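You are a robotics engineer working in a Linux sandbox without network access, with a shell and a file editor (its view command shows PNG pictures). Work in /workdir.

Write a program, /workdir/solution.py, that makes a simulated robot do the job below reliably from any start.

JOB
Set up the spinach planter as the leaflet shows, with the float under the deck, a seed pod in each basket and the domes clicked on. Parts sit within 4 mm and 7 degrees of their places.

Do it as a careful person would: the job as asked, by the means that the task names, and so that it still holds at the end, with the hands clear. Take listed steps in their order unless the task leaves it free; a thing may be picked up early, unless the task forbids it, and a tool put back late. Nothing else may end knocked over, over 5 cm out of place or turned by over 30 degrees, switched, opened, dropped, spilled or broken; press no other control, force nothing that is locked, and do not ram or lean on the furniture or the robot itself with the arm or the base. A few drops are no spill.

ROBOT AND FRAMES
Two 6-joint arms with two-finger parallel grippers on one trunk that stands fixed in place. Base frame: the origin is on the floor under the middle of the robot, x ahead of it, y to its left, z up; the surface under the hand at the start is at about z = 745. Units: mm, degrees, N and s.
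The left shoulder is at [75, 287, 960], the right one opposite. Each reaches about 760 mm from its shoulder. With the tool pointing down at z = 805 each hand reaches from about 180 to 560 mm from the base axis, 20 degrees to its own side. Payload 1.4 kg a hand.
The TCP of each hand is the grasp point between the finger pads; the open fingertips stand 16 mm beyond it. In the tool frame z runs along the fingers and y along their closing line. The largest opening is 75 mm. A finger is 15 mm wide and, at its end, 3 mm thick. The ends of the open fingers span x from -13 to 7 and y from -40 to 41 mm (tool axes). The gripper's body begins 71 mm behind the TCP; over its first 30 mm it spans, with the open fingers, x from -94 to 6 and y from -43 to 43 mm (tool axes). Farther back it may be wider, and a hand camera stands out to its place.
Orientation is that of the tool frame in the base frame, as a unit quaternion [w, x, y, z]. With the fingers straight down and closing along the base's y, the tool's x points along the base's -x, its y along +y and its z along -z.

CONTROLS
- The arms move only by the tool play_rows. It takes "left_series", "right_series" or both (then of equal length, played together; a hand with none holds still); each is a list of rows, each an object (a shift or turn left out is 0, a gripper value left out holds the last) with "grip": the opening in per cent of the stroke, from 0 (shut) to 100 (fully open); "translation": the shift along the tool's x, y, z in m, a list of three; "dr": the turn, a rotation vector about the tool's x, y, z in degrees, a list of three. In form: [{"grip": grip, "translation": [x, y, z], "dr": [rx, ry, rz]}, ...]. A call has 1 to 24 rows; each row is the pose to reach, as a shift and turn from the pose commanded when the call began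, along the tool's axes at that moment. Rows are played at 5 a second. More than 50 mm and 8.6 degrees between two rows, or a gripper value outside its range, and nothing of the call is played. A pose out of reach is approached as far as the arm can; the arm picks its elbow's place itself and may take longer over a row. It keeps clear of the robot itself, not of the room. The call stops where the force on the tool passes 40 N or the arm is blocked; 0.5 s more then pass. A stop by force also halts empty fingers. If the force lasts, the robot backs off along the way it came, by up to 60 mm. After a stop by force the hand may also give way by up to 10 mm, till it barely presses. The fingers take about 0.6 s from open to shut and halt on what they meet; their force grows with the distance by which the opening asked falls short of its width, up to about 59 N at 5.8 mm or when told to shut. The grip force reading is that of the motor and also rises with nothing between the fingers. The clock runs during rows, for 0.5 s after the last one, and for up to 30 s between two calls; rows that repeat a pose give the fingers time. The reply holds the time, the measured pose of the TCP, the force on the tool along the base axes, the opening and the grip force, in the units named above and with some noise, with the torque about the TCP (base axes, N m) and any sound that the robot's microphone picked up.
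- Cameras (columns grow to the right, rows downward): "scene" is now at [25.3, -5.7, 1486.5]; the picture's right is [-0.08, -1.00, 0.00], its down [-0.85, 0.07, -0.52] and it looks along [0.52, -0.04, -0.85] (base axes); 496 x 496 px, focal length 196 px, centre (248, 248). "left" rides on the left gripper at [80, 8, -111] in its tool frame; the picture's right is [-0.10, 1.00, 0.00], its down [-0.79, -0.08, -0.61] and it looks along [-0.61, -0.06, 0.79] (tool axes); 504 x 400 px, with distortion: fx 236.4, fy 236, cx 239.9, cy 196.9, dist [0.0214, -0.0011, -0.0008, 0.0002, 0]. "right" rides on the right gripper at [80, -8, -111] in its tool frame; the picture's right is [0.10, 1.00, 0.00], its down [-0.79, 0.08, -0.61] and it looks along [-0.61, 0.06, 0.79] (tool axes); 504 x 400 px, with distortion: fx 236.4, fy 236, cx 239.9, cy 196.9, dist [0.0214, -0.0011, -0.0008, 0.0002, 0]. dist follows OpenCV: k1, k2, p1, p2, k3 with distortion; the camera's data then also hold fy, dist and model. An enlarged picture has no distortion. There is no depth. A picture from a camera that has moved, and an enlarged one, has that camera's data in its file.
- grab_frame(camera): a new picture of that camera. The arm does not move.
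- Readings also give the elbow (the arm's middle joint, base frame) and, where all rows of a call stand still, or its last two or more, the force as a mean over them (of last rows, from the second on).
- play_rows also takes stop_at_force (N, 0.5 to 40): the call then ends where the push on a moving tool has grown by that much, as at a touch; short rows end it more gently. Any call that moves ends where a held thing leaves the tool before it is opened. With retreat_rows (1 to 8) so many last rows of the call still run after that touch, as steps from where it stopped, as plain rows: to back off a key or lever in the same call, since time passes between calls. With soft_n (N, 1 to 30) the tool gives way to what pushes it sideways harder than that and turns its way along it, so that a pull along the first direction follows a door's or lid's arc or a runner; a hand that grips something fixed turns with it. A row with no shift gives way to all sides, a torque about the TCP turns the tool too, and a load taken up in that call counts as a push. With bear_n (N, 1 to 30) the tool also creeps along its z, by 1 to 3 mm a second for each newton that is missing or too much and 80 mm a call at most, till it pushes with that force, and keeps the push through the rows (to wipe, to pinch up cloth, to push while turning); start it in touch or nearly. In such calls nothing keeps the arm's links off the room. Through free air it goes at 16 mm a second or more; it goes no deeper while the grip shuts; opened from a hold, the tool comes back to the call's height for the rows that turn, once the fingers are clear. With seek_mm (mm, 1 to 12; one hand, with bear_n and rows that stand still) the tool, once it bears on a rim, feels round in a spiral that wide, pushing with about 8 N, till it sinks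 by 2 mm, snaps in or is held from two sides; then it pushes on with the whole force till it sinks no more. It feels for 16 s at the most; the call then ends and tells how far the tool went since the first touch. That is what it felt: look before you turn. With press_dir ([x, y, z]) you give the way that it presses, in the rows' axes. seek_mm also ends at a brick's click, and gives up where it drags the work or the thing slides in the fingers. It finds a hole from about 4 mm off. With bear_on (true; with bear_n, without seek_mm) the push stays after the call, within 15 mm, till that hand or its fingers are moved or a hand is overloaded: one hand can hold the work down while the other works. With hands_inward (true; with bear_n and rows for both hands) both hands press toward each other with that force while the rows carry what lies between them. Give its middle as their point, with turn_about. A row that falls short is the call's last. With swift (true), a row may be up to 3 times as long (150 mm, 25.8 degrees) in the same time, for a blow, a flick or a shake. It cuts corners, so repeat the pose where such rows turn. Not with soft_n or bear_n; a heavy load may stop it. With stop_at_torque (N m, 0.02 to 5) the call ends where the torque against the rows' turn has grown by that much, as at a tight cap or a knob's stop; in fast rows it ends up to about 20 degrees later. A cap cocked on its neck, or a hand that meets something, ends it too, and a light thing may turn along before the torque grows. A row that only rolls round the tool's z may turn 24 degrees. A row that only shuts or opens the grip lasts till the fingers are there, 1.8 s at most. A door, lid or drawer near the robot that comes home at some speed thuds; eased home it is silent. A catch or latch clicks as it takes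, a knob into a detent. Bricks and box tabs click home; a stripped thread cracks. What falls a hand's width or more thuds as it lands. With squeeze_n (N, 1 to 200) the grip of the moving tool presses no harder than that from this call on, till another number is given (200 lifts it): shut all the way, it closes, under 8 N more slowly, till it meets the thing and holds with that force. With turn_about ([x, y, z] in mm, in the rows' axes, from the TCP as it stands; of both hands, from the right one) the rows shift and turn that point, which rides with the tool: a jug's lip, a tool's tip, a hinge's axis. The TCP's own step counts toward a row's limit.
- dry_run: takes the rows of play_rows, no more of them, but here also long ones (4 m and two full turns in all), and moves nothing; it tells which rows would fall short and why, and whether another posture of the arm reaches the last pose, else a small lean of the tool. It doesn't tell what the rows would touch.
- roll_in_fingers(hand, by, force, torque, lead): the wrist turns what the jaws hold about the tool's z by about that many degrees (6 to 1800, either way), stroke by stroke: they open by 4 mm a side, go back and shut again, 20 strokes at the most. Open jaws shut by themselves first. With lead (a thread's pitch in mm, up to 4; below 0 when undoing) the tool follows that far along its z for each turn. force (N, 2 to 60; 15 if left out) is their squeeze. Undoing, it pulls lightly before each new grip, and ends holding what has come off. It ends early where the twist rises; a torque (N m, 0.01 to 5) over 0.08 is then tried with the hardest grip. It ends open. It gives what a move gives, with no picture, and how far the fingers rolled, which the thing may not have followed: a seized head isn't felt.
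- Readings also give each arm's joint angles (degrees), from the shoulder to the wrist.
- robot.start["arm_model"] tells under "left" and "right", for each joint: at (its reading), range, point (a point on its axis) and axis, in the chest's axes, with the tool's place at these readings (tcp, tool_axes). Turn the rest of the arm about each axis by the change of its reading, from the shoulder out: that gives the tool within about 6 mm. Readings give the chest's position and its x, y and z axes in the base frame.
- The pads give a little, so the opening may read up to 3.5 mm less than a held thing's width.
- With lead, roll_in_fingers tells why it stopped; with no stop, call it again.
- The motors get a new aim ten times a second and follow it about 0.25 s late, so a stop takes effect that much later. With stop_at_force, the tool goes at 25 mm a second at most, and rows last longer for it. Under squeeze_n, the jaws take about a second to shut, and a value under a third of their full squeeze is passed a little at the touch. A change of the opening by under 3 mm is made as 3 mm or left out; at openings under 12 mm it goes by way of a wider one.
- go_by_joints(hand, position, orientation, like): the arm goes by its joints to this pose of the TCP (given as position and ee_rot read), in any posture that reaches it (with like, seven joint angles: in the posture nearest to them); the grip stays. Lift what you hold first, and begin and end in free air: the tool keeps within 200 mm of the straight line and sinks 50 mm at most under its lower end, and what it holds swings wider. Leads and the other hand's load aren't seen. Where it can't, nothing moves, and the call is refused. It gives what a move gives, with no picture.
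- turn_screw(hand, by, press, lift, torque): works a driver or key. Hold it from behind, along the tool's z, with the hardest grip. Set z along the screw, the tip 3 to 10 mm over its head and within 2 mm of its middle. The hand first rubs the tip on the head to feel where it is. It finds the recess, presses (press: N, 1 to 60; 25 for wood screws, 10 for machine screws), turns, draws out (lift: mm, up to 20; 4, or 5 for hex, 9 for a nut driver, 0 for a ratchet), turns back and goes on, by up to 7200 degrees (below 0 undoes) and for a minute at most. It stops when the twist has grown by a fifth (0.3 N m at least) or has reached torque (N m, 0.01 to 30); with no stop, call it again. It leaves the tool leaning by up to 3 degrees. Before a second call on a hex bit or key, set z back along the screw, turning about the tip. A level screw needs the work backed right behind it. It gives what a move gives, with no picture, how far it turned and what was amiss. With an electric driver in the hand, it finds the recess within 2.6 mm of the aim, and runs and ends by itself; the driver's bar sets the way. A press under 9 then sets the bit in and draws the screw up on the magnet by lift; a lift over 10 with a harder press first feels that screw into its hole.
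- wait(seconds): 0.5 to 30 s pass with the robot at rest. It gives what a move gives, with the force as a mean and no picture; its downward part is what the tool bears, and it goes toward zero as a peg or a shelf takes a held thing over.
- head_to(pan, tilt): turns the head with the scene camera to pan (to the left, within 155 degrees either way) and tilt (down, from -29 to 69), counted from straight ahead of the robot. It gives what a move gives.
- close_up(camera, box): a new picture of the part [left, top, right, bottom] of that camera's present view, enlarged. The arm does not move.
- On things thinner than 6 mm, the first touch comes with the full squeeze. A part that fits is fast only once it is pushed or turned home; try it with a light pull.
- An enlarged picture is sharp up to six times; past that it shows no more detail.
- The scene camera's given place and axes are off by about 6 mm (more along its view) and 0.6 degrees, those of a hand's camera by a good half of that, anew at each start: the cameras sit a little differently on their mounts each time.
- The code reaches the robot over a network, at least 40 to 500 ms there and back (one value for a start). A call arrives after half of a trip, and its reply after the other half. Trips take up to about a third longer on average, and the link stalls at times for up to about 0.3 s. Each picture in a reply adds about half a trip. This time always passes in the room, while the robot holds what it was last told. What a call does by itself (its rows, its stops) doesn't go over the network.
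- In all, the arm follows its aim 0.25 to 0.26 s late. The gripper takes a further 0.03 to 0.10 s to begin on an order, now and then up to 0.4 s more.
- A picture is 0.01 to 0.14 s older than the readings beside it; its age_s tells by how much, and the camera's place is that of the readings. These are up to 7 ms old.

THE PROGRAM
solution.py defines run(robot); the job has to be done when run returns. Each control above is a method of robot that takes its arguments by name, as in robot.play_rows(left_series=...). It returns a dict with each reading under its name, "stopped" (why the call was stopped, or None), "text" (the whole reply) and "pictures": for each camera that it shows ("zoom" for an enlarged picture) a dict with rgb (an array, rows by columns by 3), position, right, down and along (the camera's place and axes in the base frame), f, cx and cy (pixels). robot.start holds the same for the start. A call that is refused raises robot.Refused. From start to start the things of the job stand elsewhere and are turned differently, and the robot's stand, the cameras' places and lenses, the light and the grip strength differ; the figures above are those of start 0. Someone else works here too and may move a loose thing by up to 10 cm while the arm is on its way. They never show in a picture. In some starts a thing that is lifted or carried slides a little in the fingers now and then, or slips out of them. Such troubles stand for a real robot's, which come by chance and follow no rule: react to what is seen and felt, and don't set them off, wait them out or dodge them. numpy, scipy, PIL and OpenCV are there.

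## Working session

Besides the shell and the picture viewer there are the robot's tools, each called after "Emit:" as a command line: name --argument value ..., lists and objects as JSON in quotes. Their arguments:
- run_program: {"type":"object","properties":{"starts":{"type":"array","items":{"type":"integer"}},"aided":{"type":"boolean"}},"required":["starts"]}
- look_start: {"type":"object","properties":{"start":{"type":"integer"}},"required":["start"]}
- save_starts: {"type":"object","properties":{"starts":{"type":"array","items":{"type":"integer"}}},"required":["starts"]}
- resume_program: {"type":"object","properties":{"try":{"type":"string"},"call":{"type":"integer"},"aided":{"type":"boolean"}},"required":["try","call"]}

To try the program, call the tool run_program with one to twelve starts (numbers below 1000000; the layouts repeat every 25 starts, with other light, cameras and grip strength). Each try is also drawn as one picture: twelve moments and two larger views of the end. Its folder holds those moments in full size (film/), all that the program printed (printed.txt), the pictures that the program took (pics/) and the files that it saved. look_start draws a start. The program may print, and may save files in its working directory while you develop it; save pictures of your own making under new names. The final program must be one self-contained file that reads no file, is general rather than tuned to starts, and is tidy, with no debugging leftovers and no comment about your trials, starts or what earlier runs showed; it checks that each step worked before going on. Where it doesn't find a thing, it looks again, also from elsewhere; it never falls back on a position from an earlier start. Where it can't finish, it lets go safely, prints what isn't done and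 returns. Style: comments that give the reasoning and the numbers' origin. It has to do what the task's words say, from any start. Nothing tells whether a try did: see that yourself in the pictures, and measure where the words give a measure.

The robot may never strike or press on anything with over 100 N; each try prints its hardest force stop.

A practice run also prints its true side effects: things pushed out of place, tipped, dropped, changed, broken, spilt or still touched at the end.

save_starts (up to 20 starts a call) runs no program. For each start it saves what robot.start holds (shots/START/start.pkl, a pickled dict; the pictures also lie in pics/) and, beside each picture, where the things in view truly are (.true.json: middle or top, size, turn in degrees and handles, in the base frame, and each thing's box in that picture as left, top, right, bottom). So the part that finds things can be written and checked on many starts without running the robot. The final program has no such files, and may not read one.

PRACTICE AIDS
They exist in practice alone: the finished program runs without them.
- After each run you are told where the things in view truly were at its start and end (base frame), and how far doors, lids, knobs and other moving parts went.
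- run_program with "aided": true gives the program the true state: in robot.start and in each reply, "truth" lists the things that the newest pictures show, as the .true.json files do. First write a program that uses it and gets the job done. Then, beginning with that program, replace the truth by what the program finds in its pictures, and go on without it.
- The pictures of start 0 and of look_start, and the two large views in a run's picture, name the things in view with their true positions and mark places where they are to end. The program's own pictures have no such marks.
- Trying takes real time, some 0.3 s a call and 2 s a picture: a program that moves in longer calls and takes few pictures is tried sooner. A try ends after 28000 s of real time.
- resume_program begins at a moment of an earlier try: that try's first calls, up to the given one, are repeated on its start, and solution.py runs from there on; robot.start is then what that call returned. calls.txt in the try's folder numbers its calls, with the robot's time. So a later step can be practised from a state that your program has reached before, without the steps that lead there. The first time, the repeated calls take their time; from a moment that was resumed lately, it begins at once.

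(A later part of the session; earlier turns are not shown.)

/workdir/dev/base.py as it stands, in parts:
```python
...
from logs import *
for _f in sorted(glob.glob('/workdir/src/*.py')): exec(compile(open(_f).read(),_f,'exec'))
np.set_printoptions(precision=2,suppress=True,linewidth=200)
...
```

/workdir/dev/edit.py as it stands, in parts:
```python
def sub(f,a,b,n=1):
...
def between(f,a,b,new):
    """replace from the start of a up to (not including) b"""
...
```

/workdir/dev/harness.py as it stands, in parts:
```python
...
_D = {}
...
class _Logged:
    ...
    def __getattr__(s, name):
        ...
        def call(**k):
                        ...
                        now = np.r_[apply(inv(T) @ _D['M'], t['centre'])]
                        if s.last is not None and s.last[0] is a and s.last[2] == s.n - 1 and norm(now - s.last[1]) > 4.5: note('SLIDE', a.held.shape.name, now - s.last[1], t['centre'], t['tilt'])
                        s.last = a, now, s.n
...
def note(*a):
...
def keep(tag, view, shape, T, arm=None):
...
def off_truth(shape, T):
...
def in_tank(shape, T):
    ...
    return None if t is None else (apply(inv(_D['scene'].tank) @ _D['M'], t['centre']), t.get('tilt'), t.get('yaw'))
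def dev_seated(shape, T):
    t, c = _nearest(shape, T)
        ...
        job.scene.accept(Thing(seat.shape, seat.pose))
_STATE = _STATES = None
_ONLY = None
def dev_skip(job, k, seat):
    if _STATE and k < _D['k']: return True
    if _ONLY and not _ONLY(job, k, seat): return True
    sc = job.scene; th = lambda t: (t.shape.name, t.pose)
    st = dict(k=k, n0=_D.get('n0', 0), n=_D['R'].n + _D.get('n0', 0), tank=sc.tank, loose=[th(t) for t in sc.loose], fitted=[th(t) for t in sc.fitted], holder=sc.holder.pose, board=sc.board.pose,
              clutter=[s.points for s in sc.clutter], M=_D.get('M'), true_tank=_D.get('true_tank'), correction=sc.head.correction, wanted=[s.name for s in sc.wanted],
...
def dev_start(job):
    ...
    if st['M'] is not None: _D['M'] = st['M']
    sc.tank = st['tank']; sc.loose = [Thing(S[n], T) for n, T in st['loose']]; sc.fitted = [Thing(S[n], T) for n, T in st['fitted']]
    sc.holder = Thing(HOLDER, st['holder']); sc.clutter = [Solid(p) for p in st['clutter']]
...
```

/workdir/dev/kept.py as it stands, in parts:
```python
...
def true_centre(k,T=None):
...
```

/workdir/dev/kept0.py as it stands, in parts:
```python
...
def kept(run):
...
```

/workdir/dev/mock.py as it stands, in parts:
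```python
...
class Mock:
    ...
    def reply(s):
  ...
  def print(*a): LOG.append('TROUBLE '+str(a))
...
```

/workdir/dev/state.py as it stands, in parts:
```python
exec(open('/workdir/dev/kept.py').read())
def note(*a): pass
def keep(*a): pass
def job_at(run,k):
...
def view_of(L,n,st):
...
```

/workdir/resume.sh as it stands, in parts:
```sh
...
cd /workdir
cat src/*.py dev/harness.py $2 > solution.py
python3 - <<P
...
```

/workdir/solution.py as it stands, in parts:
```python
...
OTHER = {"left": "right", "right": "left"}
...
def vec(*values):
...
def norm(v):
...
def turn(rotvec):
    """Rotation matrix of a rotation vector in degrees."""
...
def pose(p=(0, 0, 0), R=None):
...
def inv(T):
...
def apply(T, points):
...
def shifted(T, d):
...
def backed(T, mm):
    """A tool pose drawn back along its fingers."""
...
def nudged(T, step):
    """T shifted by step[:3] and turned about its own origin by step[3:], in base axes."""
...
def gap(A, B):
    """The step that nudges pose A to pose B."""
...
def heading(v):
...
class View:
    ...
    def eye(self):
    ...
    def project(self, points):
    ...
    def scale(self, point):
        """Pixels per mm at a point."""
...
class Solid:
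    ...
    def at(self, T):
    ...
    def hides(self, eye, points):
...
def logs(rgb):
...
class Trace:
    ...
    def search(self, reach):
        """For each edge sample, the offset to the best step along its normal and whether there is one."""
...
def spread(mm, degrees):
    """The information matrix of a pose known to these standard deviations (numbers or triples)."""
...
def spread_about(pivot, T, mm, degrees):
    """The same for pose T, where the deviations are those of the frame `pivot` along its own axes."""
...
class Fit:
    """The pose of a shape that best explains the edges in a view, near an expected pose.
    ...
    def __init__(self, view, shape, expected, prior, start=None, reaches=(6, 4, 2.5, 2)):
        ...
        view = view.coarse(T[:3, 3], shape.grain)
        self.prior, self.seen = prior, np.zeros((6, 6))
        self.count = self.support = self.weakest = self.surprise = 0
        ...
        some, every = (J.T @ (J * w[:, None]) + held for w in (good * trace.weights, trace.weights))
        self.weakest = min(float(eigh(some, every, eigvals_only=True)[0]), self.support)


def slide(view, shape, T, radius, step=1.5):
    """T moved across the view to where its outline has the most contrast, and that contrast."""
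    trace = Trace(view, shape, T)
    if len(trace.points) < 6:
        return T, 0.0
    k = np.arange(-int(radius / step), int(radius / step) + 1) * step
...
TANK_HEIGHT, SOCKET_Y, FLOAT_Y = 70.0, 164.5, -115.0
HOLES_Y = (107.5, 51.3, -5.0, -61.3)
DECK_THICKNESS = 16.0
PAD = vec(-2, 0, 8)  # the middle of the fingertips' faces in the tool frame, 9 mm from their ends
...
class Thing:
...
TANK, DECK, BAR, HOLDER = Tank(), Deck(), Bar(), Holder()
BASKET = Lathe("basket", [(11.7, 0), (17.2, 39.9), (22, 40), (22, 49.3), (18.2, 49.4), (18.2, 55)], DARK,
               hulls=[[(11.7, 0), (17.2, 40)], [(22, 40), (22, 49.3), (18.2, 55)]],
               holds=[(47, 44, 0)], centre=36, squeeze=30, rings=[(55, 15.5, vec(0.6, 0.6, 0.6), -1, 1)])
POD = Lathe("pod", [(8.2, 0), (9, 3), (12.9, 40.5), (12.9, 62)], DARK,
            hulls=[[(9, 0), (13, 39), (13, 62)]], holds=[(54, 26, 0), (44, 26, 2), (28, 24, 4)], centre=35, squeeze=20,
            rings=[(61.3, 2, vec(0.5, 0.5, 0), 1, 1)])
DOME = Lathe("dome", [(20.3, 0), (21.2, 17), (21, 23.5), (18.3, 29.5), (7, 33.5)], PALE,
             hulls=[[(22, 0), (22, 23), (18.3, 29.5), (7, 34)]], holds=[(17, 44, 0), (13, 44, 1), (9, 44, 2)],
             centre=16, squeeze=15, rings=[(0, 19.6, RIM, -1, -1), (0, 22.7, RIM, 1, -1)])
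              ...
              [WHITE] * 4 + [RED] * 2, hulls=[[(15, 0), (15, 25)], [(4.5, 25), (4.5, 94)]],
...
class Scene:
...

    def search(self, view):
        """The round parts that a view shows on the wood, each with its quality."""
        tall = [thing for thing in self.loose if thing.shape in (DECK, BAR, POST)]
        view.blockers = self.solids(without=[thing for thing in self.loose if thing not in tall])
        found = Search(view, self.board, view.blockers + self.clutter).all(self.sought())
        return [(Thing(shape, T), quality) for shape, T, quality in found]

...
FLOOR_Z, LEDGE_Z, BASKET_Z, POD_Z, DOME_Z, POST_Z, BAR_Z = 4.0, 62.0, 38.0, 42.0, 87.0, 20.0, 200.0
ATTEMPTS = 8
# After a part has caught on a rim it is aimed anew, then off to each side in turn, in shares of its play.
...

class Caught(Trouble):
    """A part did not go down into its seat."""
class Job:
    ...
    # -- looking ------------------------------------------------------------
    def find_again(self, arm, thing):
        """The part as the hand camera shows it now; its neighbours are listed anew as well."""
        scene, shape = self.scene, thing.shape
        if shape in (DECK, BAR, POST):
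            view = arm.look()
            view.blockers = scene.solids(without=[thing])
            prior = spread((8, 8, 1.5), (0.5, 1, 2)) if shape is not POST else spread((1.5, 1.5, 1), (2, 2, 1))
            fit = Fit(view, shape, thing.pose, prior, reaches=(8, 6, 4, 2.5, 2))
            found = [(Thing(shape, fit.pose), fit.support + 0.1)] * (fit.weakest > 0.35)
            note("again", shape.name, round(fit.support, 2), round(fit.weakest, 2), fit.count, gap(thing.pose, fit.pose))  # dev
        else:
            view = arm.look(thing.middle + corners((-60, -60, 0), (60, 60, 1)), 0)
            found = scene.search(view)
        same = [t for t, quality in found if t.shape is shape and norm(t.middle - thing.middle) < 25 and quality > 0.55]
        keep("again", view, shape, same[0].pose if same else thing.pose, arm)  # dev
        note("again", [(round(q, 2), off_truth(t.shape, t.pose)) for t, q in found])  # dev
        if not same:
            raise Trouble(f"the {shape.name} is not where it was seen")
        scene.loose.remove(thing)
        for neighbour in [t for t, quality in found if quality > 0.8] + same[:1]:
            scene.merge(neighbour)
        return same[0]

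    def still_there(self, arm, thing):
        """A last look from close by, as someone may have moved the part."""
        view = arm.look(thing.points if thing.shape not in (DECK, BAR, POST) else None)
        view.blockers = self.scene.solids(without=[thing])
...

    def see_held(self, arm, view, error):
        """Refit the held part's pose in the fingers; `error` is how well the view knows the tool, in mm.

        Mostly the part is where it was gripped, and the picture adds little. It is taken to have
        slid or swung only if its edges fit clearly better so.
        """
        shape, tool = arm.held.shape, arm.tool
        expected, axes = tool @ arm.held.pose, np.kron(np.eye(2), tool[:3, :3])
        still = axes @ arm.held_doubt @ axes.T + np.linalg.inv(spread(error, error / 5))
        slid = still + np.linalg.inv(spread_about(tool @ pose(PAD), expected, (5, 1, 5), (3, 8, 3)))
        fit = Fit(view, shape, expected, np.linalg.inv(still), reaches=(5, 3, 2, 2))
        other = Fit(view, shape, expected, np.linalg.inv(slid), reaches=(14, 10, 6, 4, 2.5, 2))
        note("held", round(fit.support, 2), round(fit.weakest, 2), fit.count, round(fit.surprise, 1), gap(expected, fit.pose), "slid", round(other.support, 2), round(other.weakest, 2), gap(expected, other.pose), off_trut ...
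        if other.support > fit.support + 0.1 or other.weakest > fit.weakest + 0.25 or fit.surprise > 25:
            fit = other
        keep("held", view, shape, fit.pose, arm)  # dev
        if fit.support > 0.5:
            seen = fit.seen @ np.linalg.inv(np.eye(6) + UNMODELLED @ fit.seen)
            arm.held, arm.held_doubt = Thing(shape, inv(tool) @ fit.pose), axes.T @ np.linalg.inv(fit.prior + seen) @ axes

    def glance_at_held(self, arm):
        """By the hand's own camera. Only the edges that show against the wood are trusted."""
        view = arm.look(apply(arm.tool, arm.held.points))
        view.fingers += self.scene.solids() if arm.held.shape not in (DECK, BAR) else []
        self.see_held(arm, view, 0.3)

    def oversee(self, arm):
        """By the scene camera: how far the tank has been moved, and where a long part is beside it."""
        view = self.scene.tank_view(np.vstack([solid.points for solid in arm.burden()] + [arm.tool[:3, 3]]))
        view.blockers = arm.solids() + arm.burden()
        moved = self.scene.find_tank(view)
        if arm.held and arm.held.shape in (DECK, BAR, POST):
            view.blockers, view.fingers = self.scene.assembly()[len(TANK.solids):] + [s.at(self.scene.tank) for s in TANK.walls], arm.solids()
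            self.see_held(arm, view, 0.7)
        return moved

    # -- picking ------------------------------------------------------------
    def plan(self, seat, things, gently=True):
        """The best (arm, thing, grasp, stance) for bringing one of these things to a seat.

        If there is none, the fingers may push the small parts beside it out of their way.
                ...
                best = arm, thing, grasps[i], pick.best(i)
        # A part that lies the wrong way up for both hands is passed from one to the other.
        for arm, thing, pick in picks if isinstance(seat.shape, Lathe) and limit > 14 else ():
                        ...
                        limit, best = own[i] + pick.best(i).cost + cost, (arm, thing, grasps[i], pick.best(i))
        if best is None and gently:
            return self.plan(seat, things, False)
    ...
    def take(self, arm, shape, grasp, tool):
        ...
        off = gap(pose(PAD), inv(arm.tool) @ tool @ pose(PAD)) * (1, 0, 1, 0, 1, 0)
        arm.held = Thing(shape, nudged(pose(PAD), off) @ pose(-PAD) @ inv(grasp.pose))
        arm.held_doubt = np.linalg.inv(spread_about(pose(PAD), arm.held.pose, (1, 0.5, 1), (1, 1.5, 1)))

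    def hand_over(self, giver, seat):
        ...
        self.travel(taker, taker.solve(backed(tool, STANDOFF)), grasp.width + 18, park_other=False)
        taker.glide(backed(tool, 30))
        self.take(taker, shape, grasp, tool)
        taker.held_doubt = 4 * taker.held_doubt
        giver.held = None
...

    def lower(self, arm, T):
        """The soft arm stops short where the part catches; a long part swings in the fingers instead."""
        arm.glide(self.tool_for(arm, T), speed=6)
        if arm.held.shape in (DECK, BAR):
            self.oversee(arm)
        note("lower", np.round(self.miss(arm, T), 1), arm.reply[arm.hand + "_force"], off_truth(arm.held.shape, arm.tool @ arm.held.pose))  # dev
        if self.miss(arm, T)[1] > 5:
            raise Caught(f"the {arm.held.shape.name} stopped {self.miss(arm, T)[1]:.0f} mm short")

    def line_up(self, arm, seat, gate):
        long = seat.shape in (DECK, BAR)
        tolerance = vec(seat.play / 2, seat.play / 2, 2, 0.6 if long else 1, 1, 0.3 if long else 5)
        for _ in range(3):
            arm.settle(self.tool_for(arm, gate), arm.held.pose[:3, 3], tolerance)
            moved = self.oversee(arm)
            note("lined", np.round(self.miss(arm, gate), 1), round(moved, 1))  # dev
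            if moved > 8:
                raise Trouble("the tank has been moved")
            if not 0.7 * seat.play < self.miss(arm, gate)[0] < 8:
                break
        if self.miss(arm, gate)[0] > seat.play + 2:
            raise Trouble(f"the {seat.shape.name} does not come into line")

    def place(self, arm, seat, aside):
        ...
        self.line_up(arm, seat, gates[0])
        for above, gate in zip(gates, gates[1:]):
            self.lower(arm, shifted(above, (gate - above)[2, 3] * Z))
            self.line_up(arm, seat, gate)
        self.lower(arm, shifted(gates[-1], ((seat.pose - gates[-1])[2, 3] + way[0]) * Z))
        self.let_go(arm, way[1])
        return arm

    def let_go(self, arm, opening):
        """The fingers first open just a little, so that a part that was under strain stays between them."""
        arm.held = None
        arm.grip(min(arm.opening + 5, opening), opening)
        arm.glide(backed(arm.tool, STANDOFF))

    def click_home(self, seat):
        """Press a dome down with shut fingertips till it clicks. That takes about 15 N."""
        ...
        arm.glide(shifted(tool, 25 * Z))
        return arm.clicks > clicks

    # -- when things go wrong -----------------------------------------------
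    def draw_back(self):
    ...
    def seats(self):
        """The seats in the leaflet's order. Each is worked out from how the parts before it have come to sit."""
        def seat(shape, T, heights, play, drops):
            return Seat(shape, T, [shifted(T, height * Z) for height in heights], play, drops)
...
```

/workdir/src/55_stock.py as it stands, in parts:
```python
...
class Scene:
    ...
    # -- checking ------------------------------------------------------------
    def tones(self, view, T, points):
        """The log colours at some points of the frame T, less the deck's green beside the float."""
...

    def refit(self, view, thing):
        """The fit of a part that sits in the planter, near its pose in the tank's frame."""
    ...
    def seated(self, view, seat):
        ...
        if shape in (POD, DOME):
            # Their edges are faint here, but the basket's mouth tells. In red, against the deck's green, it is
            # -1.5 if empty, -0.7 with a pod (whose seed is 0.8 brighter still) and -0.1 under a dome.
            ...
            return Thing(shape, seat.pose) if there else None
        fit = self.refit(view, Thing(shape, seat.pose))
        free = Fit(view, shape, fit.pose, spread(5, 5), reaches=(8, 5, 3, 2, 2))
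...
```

```bash
cd /workdir && python3 - <<'E'
exec(open('/workdir/dev/edit.py').read())
between('s','    def tones','    def refit','''    def mouth(self, view, seat):
        """The log colour of a basket's mouth against the green of the deck before it, and how much
        brighter than that its middle is."""
        def colours(xs, ys, z):
            return logs(view.colours(view.project(apply(self.tank, vec(*seat.pose[:2, 3], z) + list(product(xs, ys, [0]))))))

        top, deck = POD_Z + POD.height, np.median(colours((-26, -23, -20), (-28, -24, 24, 28), LEDGE_Z + DECK_THICKNESS)[:, 1])
        ring = np.median(colours((-7, -4, 4, 7), (-7, -4, 4, 7), top), 0)
        return ring - deck, colours(range(-4, 5), range(-4, 5), top)[:, 1].max() - ring[1]

''')
between('s','''            # Their edges are faint here''','''        fit = self.refit(view, Thing(shape''','''            # Their edges are faint here, but colours tell. The mouth's red is -1.4 if it is empty and -0.4
            # with a pod, whose seed is 0.7 brighter; its blue is -0.75 then, and 0.1 under a dome.
            (red, _, blue), seed = self.mouth(view, seat)
            note("seated", shape.name, np.round([red, blue, seed], 2).tolist(), "TRUE", in_tank(shape, T))  # dev
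            there = blue > -0.35 if shape is DOME else red > -0.85 and blue < -0.35 and seed > 0.35
            return Thing(shape, seat.pose) if there else None
''')

# ---- job
between('7','ATTEMPTS = 8','class Caught','''ATTEMPTS = 16
# After a part has caught on a rim it is aimed anew, then off to each side in turn, in shares of its play.
DITHER = np.array([(0, 0, 0), (0, 0, 0), (1, 0, 0), (-1, 0, 0), (0, 1, 0), (0, -1, 0)])


''')
between('7','    def find_again','    def still_there','''    def find_again(self, arm, thing):
        """The part as the hand camera shows it now; its neighbours are listed anew as well."""
        scene, shape, found = self.scene, thing.shape, []
        long = shape in (DECK, BAR, POST)
        view = arm.look(None if long else thing.middle + corners((-60, -60, 0), (60, 60, 1)), 0)
        if not long or shape is POST and thing.pose[2, 2] < 0.5:
            found = scene.search(view, thing)
        same = [t for t, quality in found if t.shape is shape and norm(t.middle - thing.middle) < 25 and quality > 0.55]
        if not same:  # what is long, or has no wood behind it, is found by its edges alone
            view.blockers = scene.solids(without=[thing])
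            in_holder = shape is POST and scene.holder.solids[0].hides(apply(thing.pose, -20 * Z), thing.middle[None]).all()
            prior = spread((1.5, 1.5, 1), (2, 2, 1)) if in_holder else spread((8, 8, 1.5), (0.5, 1, 2) if long else 2)
            start = thing.pose if long else slide(view, shape, thing.pose, 12 * view.scale(thing.middle))[0]
            fit = Fit(view, shape, thing.pose, prior, start, (8, 6, 4, 2.5, 2))
            note("edges", shape.name, round(fit.support, 2), round(fit.weakest, 2), fit.count, gap(thing.pose, fit.pose), off_truth(shape, fit.pose))  # dev
            same = [Thing(shape, fit.pose)] * (fit.weakest > (0.35 if long else 0.55))
        keep("again", view, shape, same[0].pose if same else thing.pose, arm)  # dev
        note("again", [(round(q, 2), off_truth(t.shape, t.pose)) for t, q in found])  # dev
        if not same:
            raise Trouble(f"the {shape.name} is not where it was seen")
        scene.loose.remove(thing)
        for neighbour in [t for t, quality in found if quality > 0.8] + same[:1]:
            scene.merge(neighbour)
        return same[0]

''')
sub('s','''    def search(self, view):
        """The round parts that a view shows on the wood, each with its quality."""
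        tall = [thing for thing in self.loose if thing.shape in (DECK, BAR, POST)]''','''    def search(self, view, sought=None):
        """The round parts that a view shows on the wood, each with its quality."""
        tall = [thing for thing in self.loose if thing.shape in (DECK, BAR, POST) and thing is not sought]''')
sub('s','''.all(self.sought())''','''.all(self.sought() + [sought.shape] * bool(sought))''')
between('7','    def see_held','    # -- picking','''    def see_held(self, arm, view, error):
        """Refit the held part's pose in the fingers; `error` is how well the view knows the tool, in mm.

        Mostly the part is where it was gripped, and the picture adds little. It is taken to have
        slid or swung between the pads only if its edges fit clearly better so.
        """
        shape, tool = arm.held.shape, arm.tool
        expected, axes, pad = tool @ arm.held.pose, np.kron(np.eye(2), tool[:3, :3]), tool @ pose(PAD)
        still = axes @ arm.held_doubt @ axes.T + np.linalg.inv(spread(error, error / 5))
        fit = best = Fit(view, shape, expected, np.linalg.inv(still), reaches=(5, 3, 2, 2))
        starts, reach = [expected], 1
        if fit.weakest < 0.5:
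            coarse, reach = view.coarse(pad[:3, 3], 1.0), 2
            swung = [pad @ pose(R=turn(Y * degrees)) @ inv(pad) @ expected for degrees in range(-40, 41, 4)]
            tried = sorted((slide(coarse, shape, T, 14 * coarse.scale(pad[:3, 3])) for T in swung), key=lambda s: -s[1])
            starts += [T for T, _ in tried[:3]]
        slid = np.linalg.inv(still + reach ** 2 * np.linalg.inv(spread_about(pad, expected, (5, 1, 5), (3, 8, 3))))
        other = max((Fit(view, shape, expected, slid, T, (14, 10, 6, 4, 2.5, 2)[2 * (T is not expected):]) for T in starts),
                    key=lambda f: f.support + f.weakest - f.surprise / 100)
        note("held", round(fit.support, 2), round(fit.weakest, 2), fit.count, round(fit.surprise, 1), gap(expected, fit.pose), "slid", round(other.support, 2), round(other.weakest, 2), gap(expected, other.pose), off_truth(shape, fit.pose))  # dev
        if other.support > fit.support + 0.12 and other.weakest > fit.weakest + 0.15 or fit.surprise > 25:
            best = other
            note("TAKEN as slid", off_truth(shape, best.pose))  # dev
        keep("held", view, shape, best.pose, arm)  # dev
        if best.support > 0.5:
            # Distance is judged from size, which is known to about 0.4 per cent only.
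            ray = np.r_[0.004 * (pad[:3, 3] - view.eye), 0, 0, 0]
            T, doubt = best.with_doubt(UNMODELLED + np.outer(ray, ray))
            arm.held, arm.held_doubt = Thing(shape, inv(tool) @ T), axes.T @ doubt @ axes

    def glance_at_held(self, arm):
        """By the hand's own camera. Only the edges that show against the wood are trusted."""
        view = arm.look(apply(arm.tool, arm.held.points))
        view.fingers += self.scene.solids() if arm.held.shape not in (DECK, BAR) else []
        self.see_held(arm, view, 0.3)

    def oversee(self, arm):
        """By the scene camera: how far the tank has been moved, and where a long part is beside it."""
        view = self.scene.tank_view(np.vstack([solid.points for solid in arm.burden()] + [arm.tool[:3, 3]]))
        view.blockers = arm.solids() + arm.burden()
        moved = self.scene.find_tank(view)
        if arm.held and arm.held.shape in (DECK, BAR):
            view.blockers, view.fingers = self.scene.assembly()[len(TANK.solids):] + [s.at(self.scene.tank) for s in TANK.walls], arm.solids()
            self.see_held(arm, view, 0.7)
        elif arm.held:  # dev
            view.blockers, view.fingers = self.scene.assembly(), arm.solids()  # dev
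            keep("over", view, arm.held.shape, arm.tool @ arm.held.pose, arm)  # dev
        return moved

''')
sub('2','''        self.prior, self.seen = prior, np.zeros((6, 6))''','''        self.expected, self.prior, self.seen = expected, prior, np.zeros((6, 6))''')
sub('2','''        self.weakest = min(float(eigh(some, every, eigvals_only=True)[0]), self.support)
''','''        self.weakest = min(float(eigh(some, every, eigvals_only=True)[0]), self.support)

    def with_doubt(self, error):
        """The pose and its covariance, if what the picture tells has a further error of this covariance."""
        share = np.linalg.inv(np.eye(6) + self.seen @ error)
        doubt = np.linalg.inv(self.prior + share @ self.seen)
        return nudged(self.expected, doubt @ share @ (self.prior + self.seen) @ gap(self.expected, self.pose)), doubt
''')
between('7','''        # A part that lies the wrong way up''','''        if best is None and gently''','''        # A part that lies the wrong way up for both hands is passed from one to the other. Which height
        # the first hand takes decides whether the second has room, so each height is tried.
        own, heights = np.array([g.cost for g in grasps]) / 2 + 8, np.round([apply(g.pose, PAD)[2] / 8 for g in grasps])
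        for arm, thing, pick in picks if isinstance(seat.shape, Lathe) and limit > 14 else ():
            for height in np.unique(heights):
                order = [i for i in np.argsort(own + pick.bounds.min(1)) if heights[i] == height][:20]
                for i in sorted(order, key=lambda i: own[i] + pick.best(i).cost)[:2]:
                    first = own[i] + pick.best(i).cost
                    for cost, _ in second_grasps(grasps[i], places[OTHER[arm.hand]])[:1] if first < limit else ():
                        if first + cost < limit:
                            limit, best = first + cost, (arm, thing, grasps[i], pick.best(i))
''')
sub('7','''        arm.held = Thing(shape, nudged(pose(PAD), off) @ pose(-PAD) @ inv(grasp.pose))
''','''        arm.held, arm.held_width = Thing(shape, nudged(pose(PAD), off) @ pose(-PAD) @ inv(grasp.pose)), arm.opening
''')
sub('7','''        taker.glide(backed(tool, 30))
        self.take(taker, shape, grasp, tool)
''','''        # So far from where they were calibrated, the arms disagree by some millimetres: the taker looks itself.
        T = giver.tool @ giver.held.pose
        view = taker.look(apply(T, shape.skin), 35)
        view.fingers += giver.solids()
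        coarse = view.coarse(T[:3, 3], 1.0)
        fit = Fit(view, shape, T, spread(3, 2), slide(coarse, shape, T, 9 * coarse.scale(T[:3, 3]))[0])
        keep("passed", view, shape, fit.pose, taker)  # dev
        note("passed", round(fit.support, 2), round(fit.weakest, 2), fit.count, gap(T, fit.pose), off_truth(shape, fit.pose))  # dev
        tool = fit.pose @ grasp.pose if fit.support > 0.6 else tool
        taker.glide(backed(tool, 30))
        self.take(taker, shape, grasp, tool)
''')
between('7','    def lower(self','    def line_up','''    def lower(self, arm, T):
        """Returns by how much the part stays above T. The soft arm stops short where it catches."""
        arm.glide(self.tool_for(arm, T), speed=6)
        if arm.held.shape in (DECK, BAR):  # a long part swings in the fingers instead
            self.oversee(arm)
        note("lower", np.round(self.miss(arm, T), 1), arm.reply[arm.hand + "_force"], off_truth(arm.held.shape, arm.tool @ arm.held.pose))  # dev
        return self.miss(arm, T)[1]

    def lower_home(self, arm, T, play):
        short = self.lower(arm, T)
        if short > 4.5 or self.miss(arm, T)[0] > play + 4:
            raise Caught(f"the {arm.held.shape.name} ended {short:.0f} mm above and {self.miss(arm, T)[0]:.0f} mm beside its place")

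    def wiggle(self, arm, T):
        """Two small circles, bearing on the rim with 2 or 3 N: the part drops in from 3 mm off."""
        steps = np.arange(19)
        radii = 4 * np.minimum(1, np.minimum(steps + 1, steps[::-1]) / 3)
        arm.follow([arm.solve(self.tool_for(arm, shifted(T, turn(Z * 40 * k) @ X * r))) for k, r in zip(steps, radii)])
        note("wiggled", np.round(self.miss(arm, T), 1), off_truth(arm.held.shape, arm.tool @ arm.held.pose))  # dev

''')
sub('7','''        if self.miss(arm, gate)[0] > seat.play + 2:
            raise''','''        if self.miss(arm, gate)[0] > seat.play + 2 or self.miss(arm, gate)[1] > 5:
            raise''')
between('7','''        for above, gate in zip(gates''','''    def let_go''','''        for above, gate in zip(gates, gates[1:]):
            self.lower_home(arm, shifted(above, (gate - above)[2, 3] * Z), seat.play)
            self.line_up(arm, seat, gate)
        goal, (drop, opening) = shifted(seat.pose, aside), way
        if seat.rim:
            past = shifted(goal, max(seat.rim - 6, drop) * Z)
            if self.lower(arm, past) > 3:
                self.wiggle(arm, past)
            if seat.rim - 14 > drop:
                self.lower_home(arm, shifted(goal, (seat.rim - 14) * Z), seat.play)
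        self.lower_home(arm, shifted(goal, drop * Z), seat.play)
        self.let_go(arm, opening)

''')
sub('7','''        arm.held = None
        arm.grip(min(arm.opening + 5''','''        self.scene.last_seen[arm.held.shape], arm.held = arm.tool @ arm.held.pose, None
        arm.grip(min(arm.opening + 5''')
sub('7','''        return arm.clicks > clicks

''','''
    def lift_off(self, seat):
        """Take a dome that does not click off its basket and set it down. The pod keeps it near its seat."""
        scene = self.scene
        arm, _, grasp, stance = self.plan(seat, [Thing(DOME, scene.tank @ shifted(seat.pose, 3 * Z))])
        self.travel(arm, arm.solve(backed(stance.tool, STANDOFF)), stance.opening)
        if self.oversee(arm) > 3:
            raise Trouble("the tank has been moved")
        self.take(arm, DOME, grasp, stance.tool)
        arm.glide(shifted(stance.tool, 35 * Z), speed=6)
        self.origin = scene.tank @ pose((100, seat.pose[1, 3], 0))
        self.put_down(arm)

''')
between('7','''        def seat(shape, T, heights''',None,'''        def seat(shape, T, heights, play, drops, rim=None):
            return Seat(shape, T, [shifted(T, height * Z) for height in heights], play, drops, rim)

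        def fitted(shape):
            return [thing.pose for thing in self.scene.fitted if thing.shape is shape]

        yield seat(FLOAT, pose((0, FLOAT_Y, FLOOR_Z)), (70, 16), 2.5, (2, 4, 7))
        # The deck goes over the float's rod first, wherever that stands, and then into the tank's rim.
        rod = apply(fitted(FLOAT)[0], FLOAT.height * Z) - FLOAT_Y * Y
        yield Seat(DECK, pose(LEDGE_Z * Z), [pose(rod + 4 * Z), pose((0, 0, TANK_HEIGHT + 4))], 1.4, (0, 3), 8)
        # Each arm fills the row from its far end, so that it need not reach over what is there.
        holes = [level(fitted(DECK)[0] @ pose(y * Y), 0) for y in HOLES_Y]
        for T in holes[::-1]:
            yield seat(BASKET, shifted(T, BASKET_Z * Z), (44,), 4, (3, 5, 7, 9))
        for T in holes[::-1]:
            yield seat(POD, shifted(T, POD_Z * Z), (55,), 4, (4, 7, 10, 13, 17, 22))
        for T in holes:
            yield seat(DOME, shifted(T, DOME_Z * Z), (22, 10), 2.2, (-2,), 5.6)
        for y in (SOCKET_Y, -SOCKET_Y):
            yield seat(POST, pose((0, y, POST_Z)), (55,), 1.7, (2, 5), 50)
        left, right = (apply(T, POST.height * Z) for T in fitted(POST))
        yield seat(BAR, pose((left + right) / 2 * (1, 1, 0) + BAR_Z * Z, turn(Z * (heading(left - right) - 90))), (29,), 1.5, (2, 5))

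    def carrier(self):
        return next((arm for arm in self.arms.values() if arm.held), None)

    def clicks(self):
        return sum(arm.clicks for arm in self.arms.values())

    def aim(self, seat, caught):
        """How far beside its seat a part is aimed: a dome at its basket, and any part by turns."""
        under = [thing.pose - seat.pose for thing in self.scene.fitted if thing.shape is BASKET and seat.shape is DOME]
        return seat.play * DITHER[caught % len(DITHER)] + min([D[:3, 3] * (1, 1, 0) for D in under], key=norm, default=0)

    def fill(self, seat):
        """Bring a part into its seat and see that it is there, taking what happens as it comes."""
        caught, failures, presses, clicks, upset = 0, 0, 0, self.clicks(), False
        for _ in range(ATTEMPTS):
            try:
                if upset:
                    self.draw_back()
                upset = False
                if not self.carrier():
                    thing, failures = self.check(seat), 0
                    if thing and (seat.shape is not DOME or self.clicks() > clicks):
                        return self.scene.accept(thing)
                    if thing:
                        presses += 1
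                        self.click_home(seat) if presses % 3 else self.lift_off(seat)
                        continue
                    self.scene.survey()
                    self.pick(seat)
                    clicks = self.clicks()
                if failures < (6 if seat.shape is POST else 4):
                    self.place(self.carrier(), seat, self.aim(seat, caught))
                else:  # a new grip may go better
                    self.put_down(self.carrier())
            except (Trouble, ValueError) as trouble:
                print(f"{trouble}; trying again")
                dev_trace(trouble)  # dev
                caught, failures, upset = caught + isinstance(trouble, Caught), failures + 1, True
        raise Trouble(f"a {seat.shape.name} is still not in its place")

    def give_up(self):
        """Leave nothing in the fingers and the hands clear, as far as that can be done."""
        steps = [self.draw_back] + [lambda arm=arm: self.put_down(arm) for arm in self.arms.values() if arm.held]
        for step in steps + [lambda arm=arm: self.park(arm) for arm in self.arms.values()]:
            try:
                step()
            except Trouble as trouble:
                print(trouble)


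def run(robot):
    job = Job(robot)
    try:
        dev_start(job) or job.prepare()  # dev
        job.prepare()  # final
        for seat in job.seats():
            if dev_skip(job, seat):  # dev
                continue  # dev
            job.fill(seat)
        print("The planter is set up.")
    except Trouble as trouble:
        print(f"Giving up: {trouble}.")
        print("Not done:", ", ".join(shape.name for shape in job.scene.wanted) if job.scene else "everything")
        if job.scene:
            job.give_up()
''')
E
python3 - <<'E'
import re
f='/workdir/dev/harness.py'; s=open(f).read()
i=s.index('def dev_seated'); j=s.index('_STATE = _STATES')
s=s[:i]+'''def dev_trace(e):
    if not isinstance(e, Trouble): note('PRINT', _tb.format_exc()[-400:])
'''+s[j:]
s=s.replace('''def dev_skip(job, k, seat):
''','''def dev_skip(job, seat):
    k = _D['i'] = _D.get('i', -1) + 1
''').replace("sc.tank = st['tank'];","sc.tank = st['tank']; sc.tank_then = st.get('tank_then', st['tank']);").replace("tank=sc.tank, loose","tank=sc.tank, tank_then=sc.tank_then, loose")
s=s.replace("if norm(now - s.last[1]) > 4.5","if 4.5 < norm(now - s.last[1]) < 60").replace("and norm(now - s.last[1]) > 4.5: note","and 4.5 < norm(now - s.last[1]) and norm(now) < 80 + 100 * (a.held.shape is POST): note")
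open(f,'w').write(s)
E
cat > build.sh <<'E'
#!/bin/bash
# build.sh exp.py  -> dev build with an experiment's run(); build.sh dev -> full program with log; build.sh final
cd /workdir
case $1 in
 final) cat src/*.py | grep -v '# dev$' | sed 's/  # final$//' > solution.py;;
 dev) cat src/*.py dev/harness.py | grep -v '# final$' > solution.py;;
 *) cat src/*.py dev/harness.py "$@" | grep -v '# final$' > solution.py;;
esac
python3 -m py_compile solution.py && wc -l solution.py; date
E
sed -i "s/^cat src\/\*.py dev\/harness.py \$2 > solution.py/cat src\/*.py dev\/harness.py \$2 | grep -v '# final\$' > solution.py/" resume.sh; grep -n "^cat" resume.sh; ./build.sh dev; python3 -m pyflakes solution.py 2>&1 | head
```

```text
4:cat src/*.py dev/harness.py $2 | grep -v '# final$' > solution.py
2388 solution.py
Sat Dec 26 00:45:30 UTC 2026
python3.13: No module named pyflakes
```

```bash
cd /workdir && python3 - <<'E'
exec(open('/workdir/dev/edit.py').read())
sub('7','''shape is POST and scene.holder.solids[0].hides(apply(thing.pose, -20 * Z), thing.middle[None]).all()''','''Room(scene.holder.solids).gaps(balls_at(thing.pose, shape.balls))[0] < -3''')
E
sed -i "s/sc.tank = st\['tank'\];/sc.tank = sc.tank_then = st['tank'];/; s/^def note(\*a): pass/def note(*a): print('  ',*a)\ndef off_truth(*a): return ''\ndef in_tank(*a): return ''/" dev/state.py; sed -i "s#exec(compile(open(_f).read(),_f,'exec'))#exec(compile(open(_f).read(),_f,'exec'))#" dev/base.py
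cat > dev/t3.py <<'E'
exec(open('/workdir/dev/state.py').read())
import time
np.set_printoptions(precision=1)
job,st,L=job_at('015_start2',9); sc=job.scene
seat=list(zip(range(10),job.seats()))[-1][1]; t0=time.time(); job.plan(seat,[t for t in sc.loose if t.shape is POD]); print(time.time()-t0)
# board after the move in start 4
job,st,L=job_at('015_start4',11); sc=job.scene
k=kept('015_start4',['seated'],['dome']); k=[x for x in k if x['n']==435][0]; sc.tank=k['tank']
views=[view_of(L,n,st) for n in (436,437,438)]; t0=time.time(); sc.find_board(views); print(sc.board.pose[:3,3],sc.holder.pose[:3,3],time.time()-t0)
class H:
    def look(s,p,m=4): print('LOOK'); return views[2]
sc.head=H(); sc.list_long_parts(views[1],views[2]); print([(t.shape.name,t.middle) for t in sc.loose],[(t['name'],t['centre']) for t in L[438][2]['truth'] if 'post' in t['name'] or 'bar' in t['name']])
sc.holder=Thing(HOLDER,sc.holder.pose@pose((-40,50,0),turn(Z*8))); t0=time.time(); sc.list_long_parts(views[1],views[2]); print([(t.shape.name,t.middle) for t in sc.loose],time.time()-t0)
# tank in start 5
job,st,L=job_at('015_start5',5); sc=job.scene; k=kept('015_start5',['moved'])[0]
vs=[view_of(L,n,st) for n in (249,250,251)]
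for v in vs: v.blockers=k['v'].blockers
class H:
    def look(s,p,m=4): return vs.pop(0)
sc.head=H(); print(sc.find_tank(vs.pop(0)),sc.tank[:3,3])
# held
for run,n in (('015_start5',244),('015_start4',478),('015_start7',527),('015_start5',474)):
    job,st,L=job_at(run,5); k=min(kept(run,['held']),key=lambda k:abs(k['n']-n))
    class A: pass
    a=A(); a.tool=k['tool']; a.held=Thing(k['shape'],k['held']); a.held_doubt=k['doubt']; t0=time.time(); job.see_held(a,k['v'],.3); T=a.tool@a.held.pose
    print(run,k['n'],true_centre(k,T),round(angle(T[:3,2],Z)),time.time()-t0)
E
python3 dev/t3.py 2>&1 | cut -c1-260
```

```text
   plan left 18.4 [596.2 145.  757.2] tilt 84 q [-18.  61.  63.  30. -11. -18.] 44 hold [-2.8  0.  27. ] 110
7.0351011753082275
   BOARD [17.5 71.3  0.   0.   0.   5.6] 0.09
[430.6 -64.  757. ] [ 565.1 -340.8  757. ] 0.20875239372253418
   trace 38.0 0.99 0.96 179 [ 0.8 -1.2  0.  -0.  -0.  -0.1]
   hole [0.83, 0.81]
[('light bar', array([537.7, -57.4, 788.3])), ('post', array([ 568.2, -377.6,  857. ])), ('post', array([ 561.9, -303.9,  857. ]))] [('lamp post', [557.0, -296.0, 857.0]), ('lamp post', [565.0, -370.0, 857.0]), ('grow light bar', [528.0, -50.0, 776.0])]
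   trace 38.0 0.99 0.96 179 [-0.  -0.1  0.  -0.  -0.  -0. ]
   hole [0.38, 0.36]
LOOK
   HOLDER [ 45.4 -47.4   0.    0.    0.   -8. ] [(128, 0.88), (91, 0.91), (87, 0.86)]
   hole [0.83, 0.81]
   hole [0.83, 0.81]
[('light bar', array([537.7, -57.5, 788.3])), ('post', array([ 569.5, -378.6,  857. ])), ('post', array([ 563.3, -304.8,  857. ]))] 1.4701347351074219
   trace 70.0 0.19 0.14 48 [-0.3  3.2 -0.   0.   0.  -1.5]
   MOVED 70.0 [0.51, 0.63] 0.74 [398.2 -64.5 757. ] [ 0.  -0.   6.8]
40.78326874485268 [398.2 -64.5 757. ]
   held 0.33 0.09 20 10.9 [-3.4  4.   5.3  2.7  2.7 -0.1] slid 0.93 0.76 [-1.4  2.4 -3.6  0.7  0.3 -0.1] 
   TAKEN as slid 
015_start5 244 (array([1.9, 2.7, 1.2]), 1) 1 0.09618806838989258
   held 0.25 0.25 13 8.6 [ 0.8  0.7  0.6 -0.3 -0.1 -0. ] slid 1.0 1.0 [ -0.8   3.1   2.4 -16.1 -10.    2.2] 
   TAKEN as slid 
015_start4 478 (array([-2.4, -0.4,  1.5]), 14) 19 0.08147168159484863
   held 0.4 0.19 21 6.5 [-0.2 -0.2  1.1  0.1 -0.   0. ] slid 0.71 0.2 [ -2.5  -1.7   2.9 -11.6  12.9  -0.2] 
015_start7 527 (array([-1.2, -1.5, -1.6]), 13) 0 0.0828256607055664
   held 0.92 0.74 40 4.5 [-0.4 -1.   0.4 -0.1 -0.1  0. ] slid 0.94 0.76 [ 0.9 -3.   2.5 -2.  -1.5  0.1] 
015_start5 473 (array([-2.9, -4.9, -1.2]), 11) 0 0.012819766998291016
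```

```bash
cd /workdir && python3 - <<'E'
exec(open('/workdir/dev/edit.py').read())
sub('7','''other.support > fit.support + 0.12 and other.weakest > fit.weakest + 0.15 or''','''other.support + other.weakest > fit.support + fit.weakest + 0.3 or''')
E
./build.sh dev
```

```text
2388 solution.py
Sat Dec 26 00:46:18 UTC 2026
```

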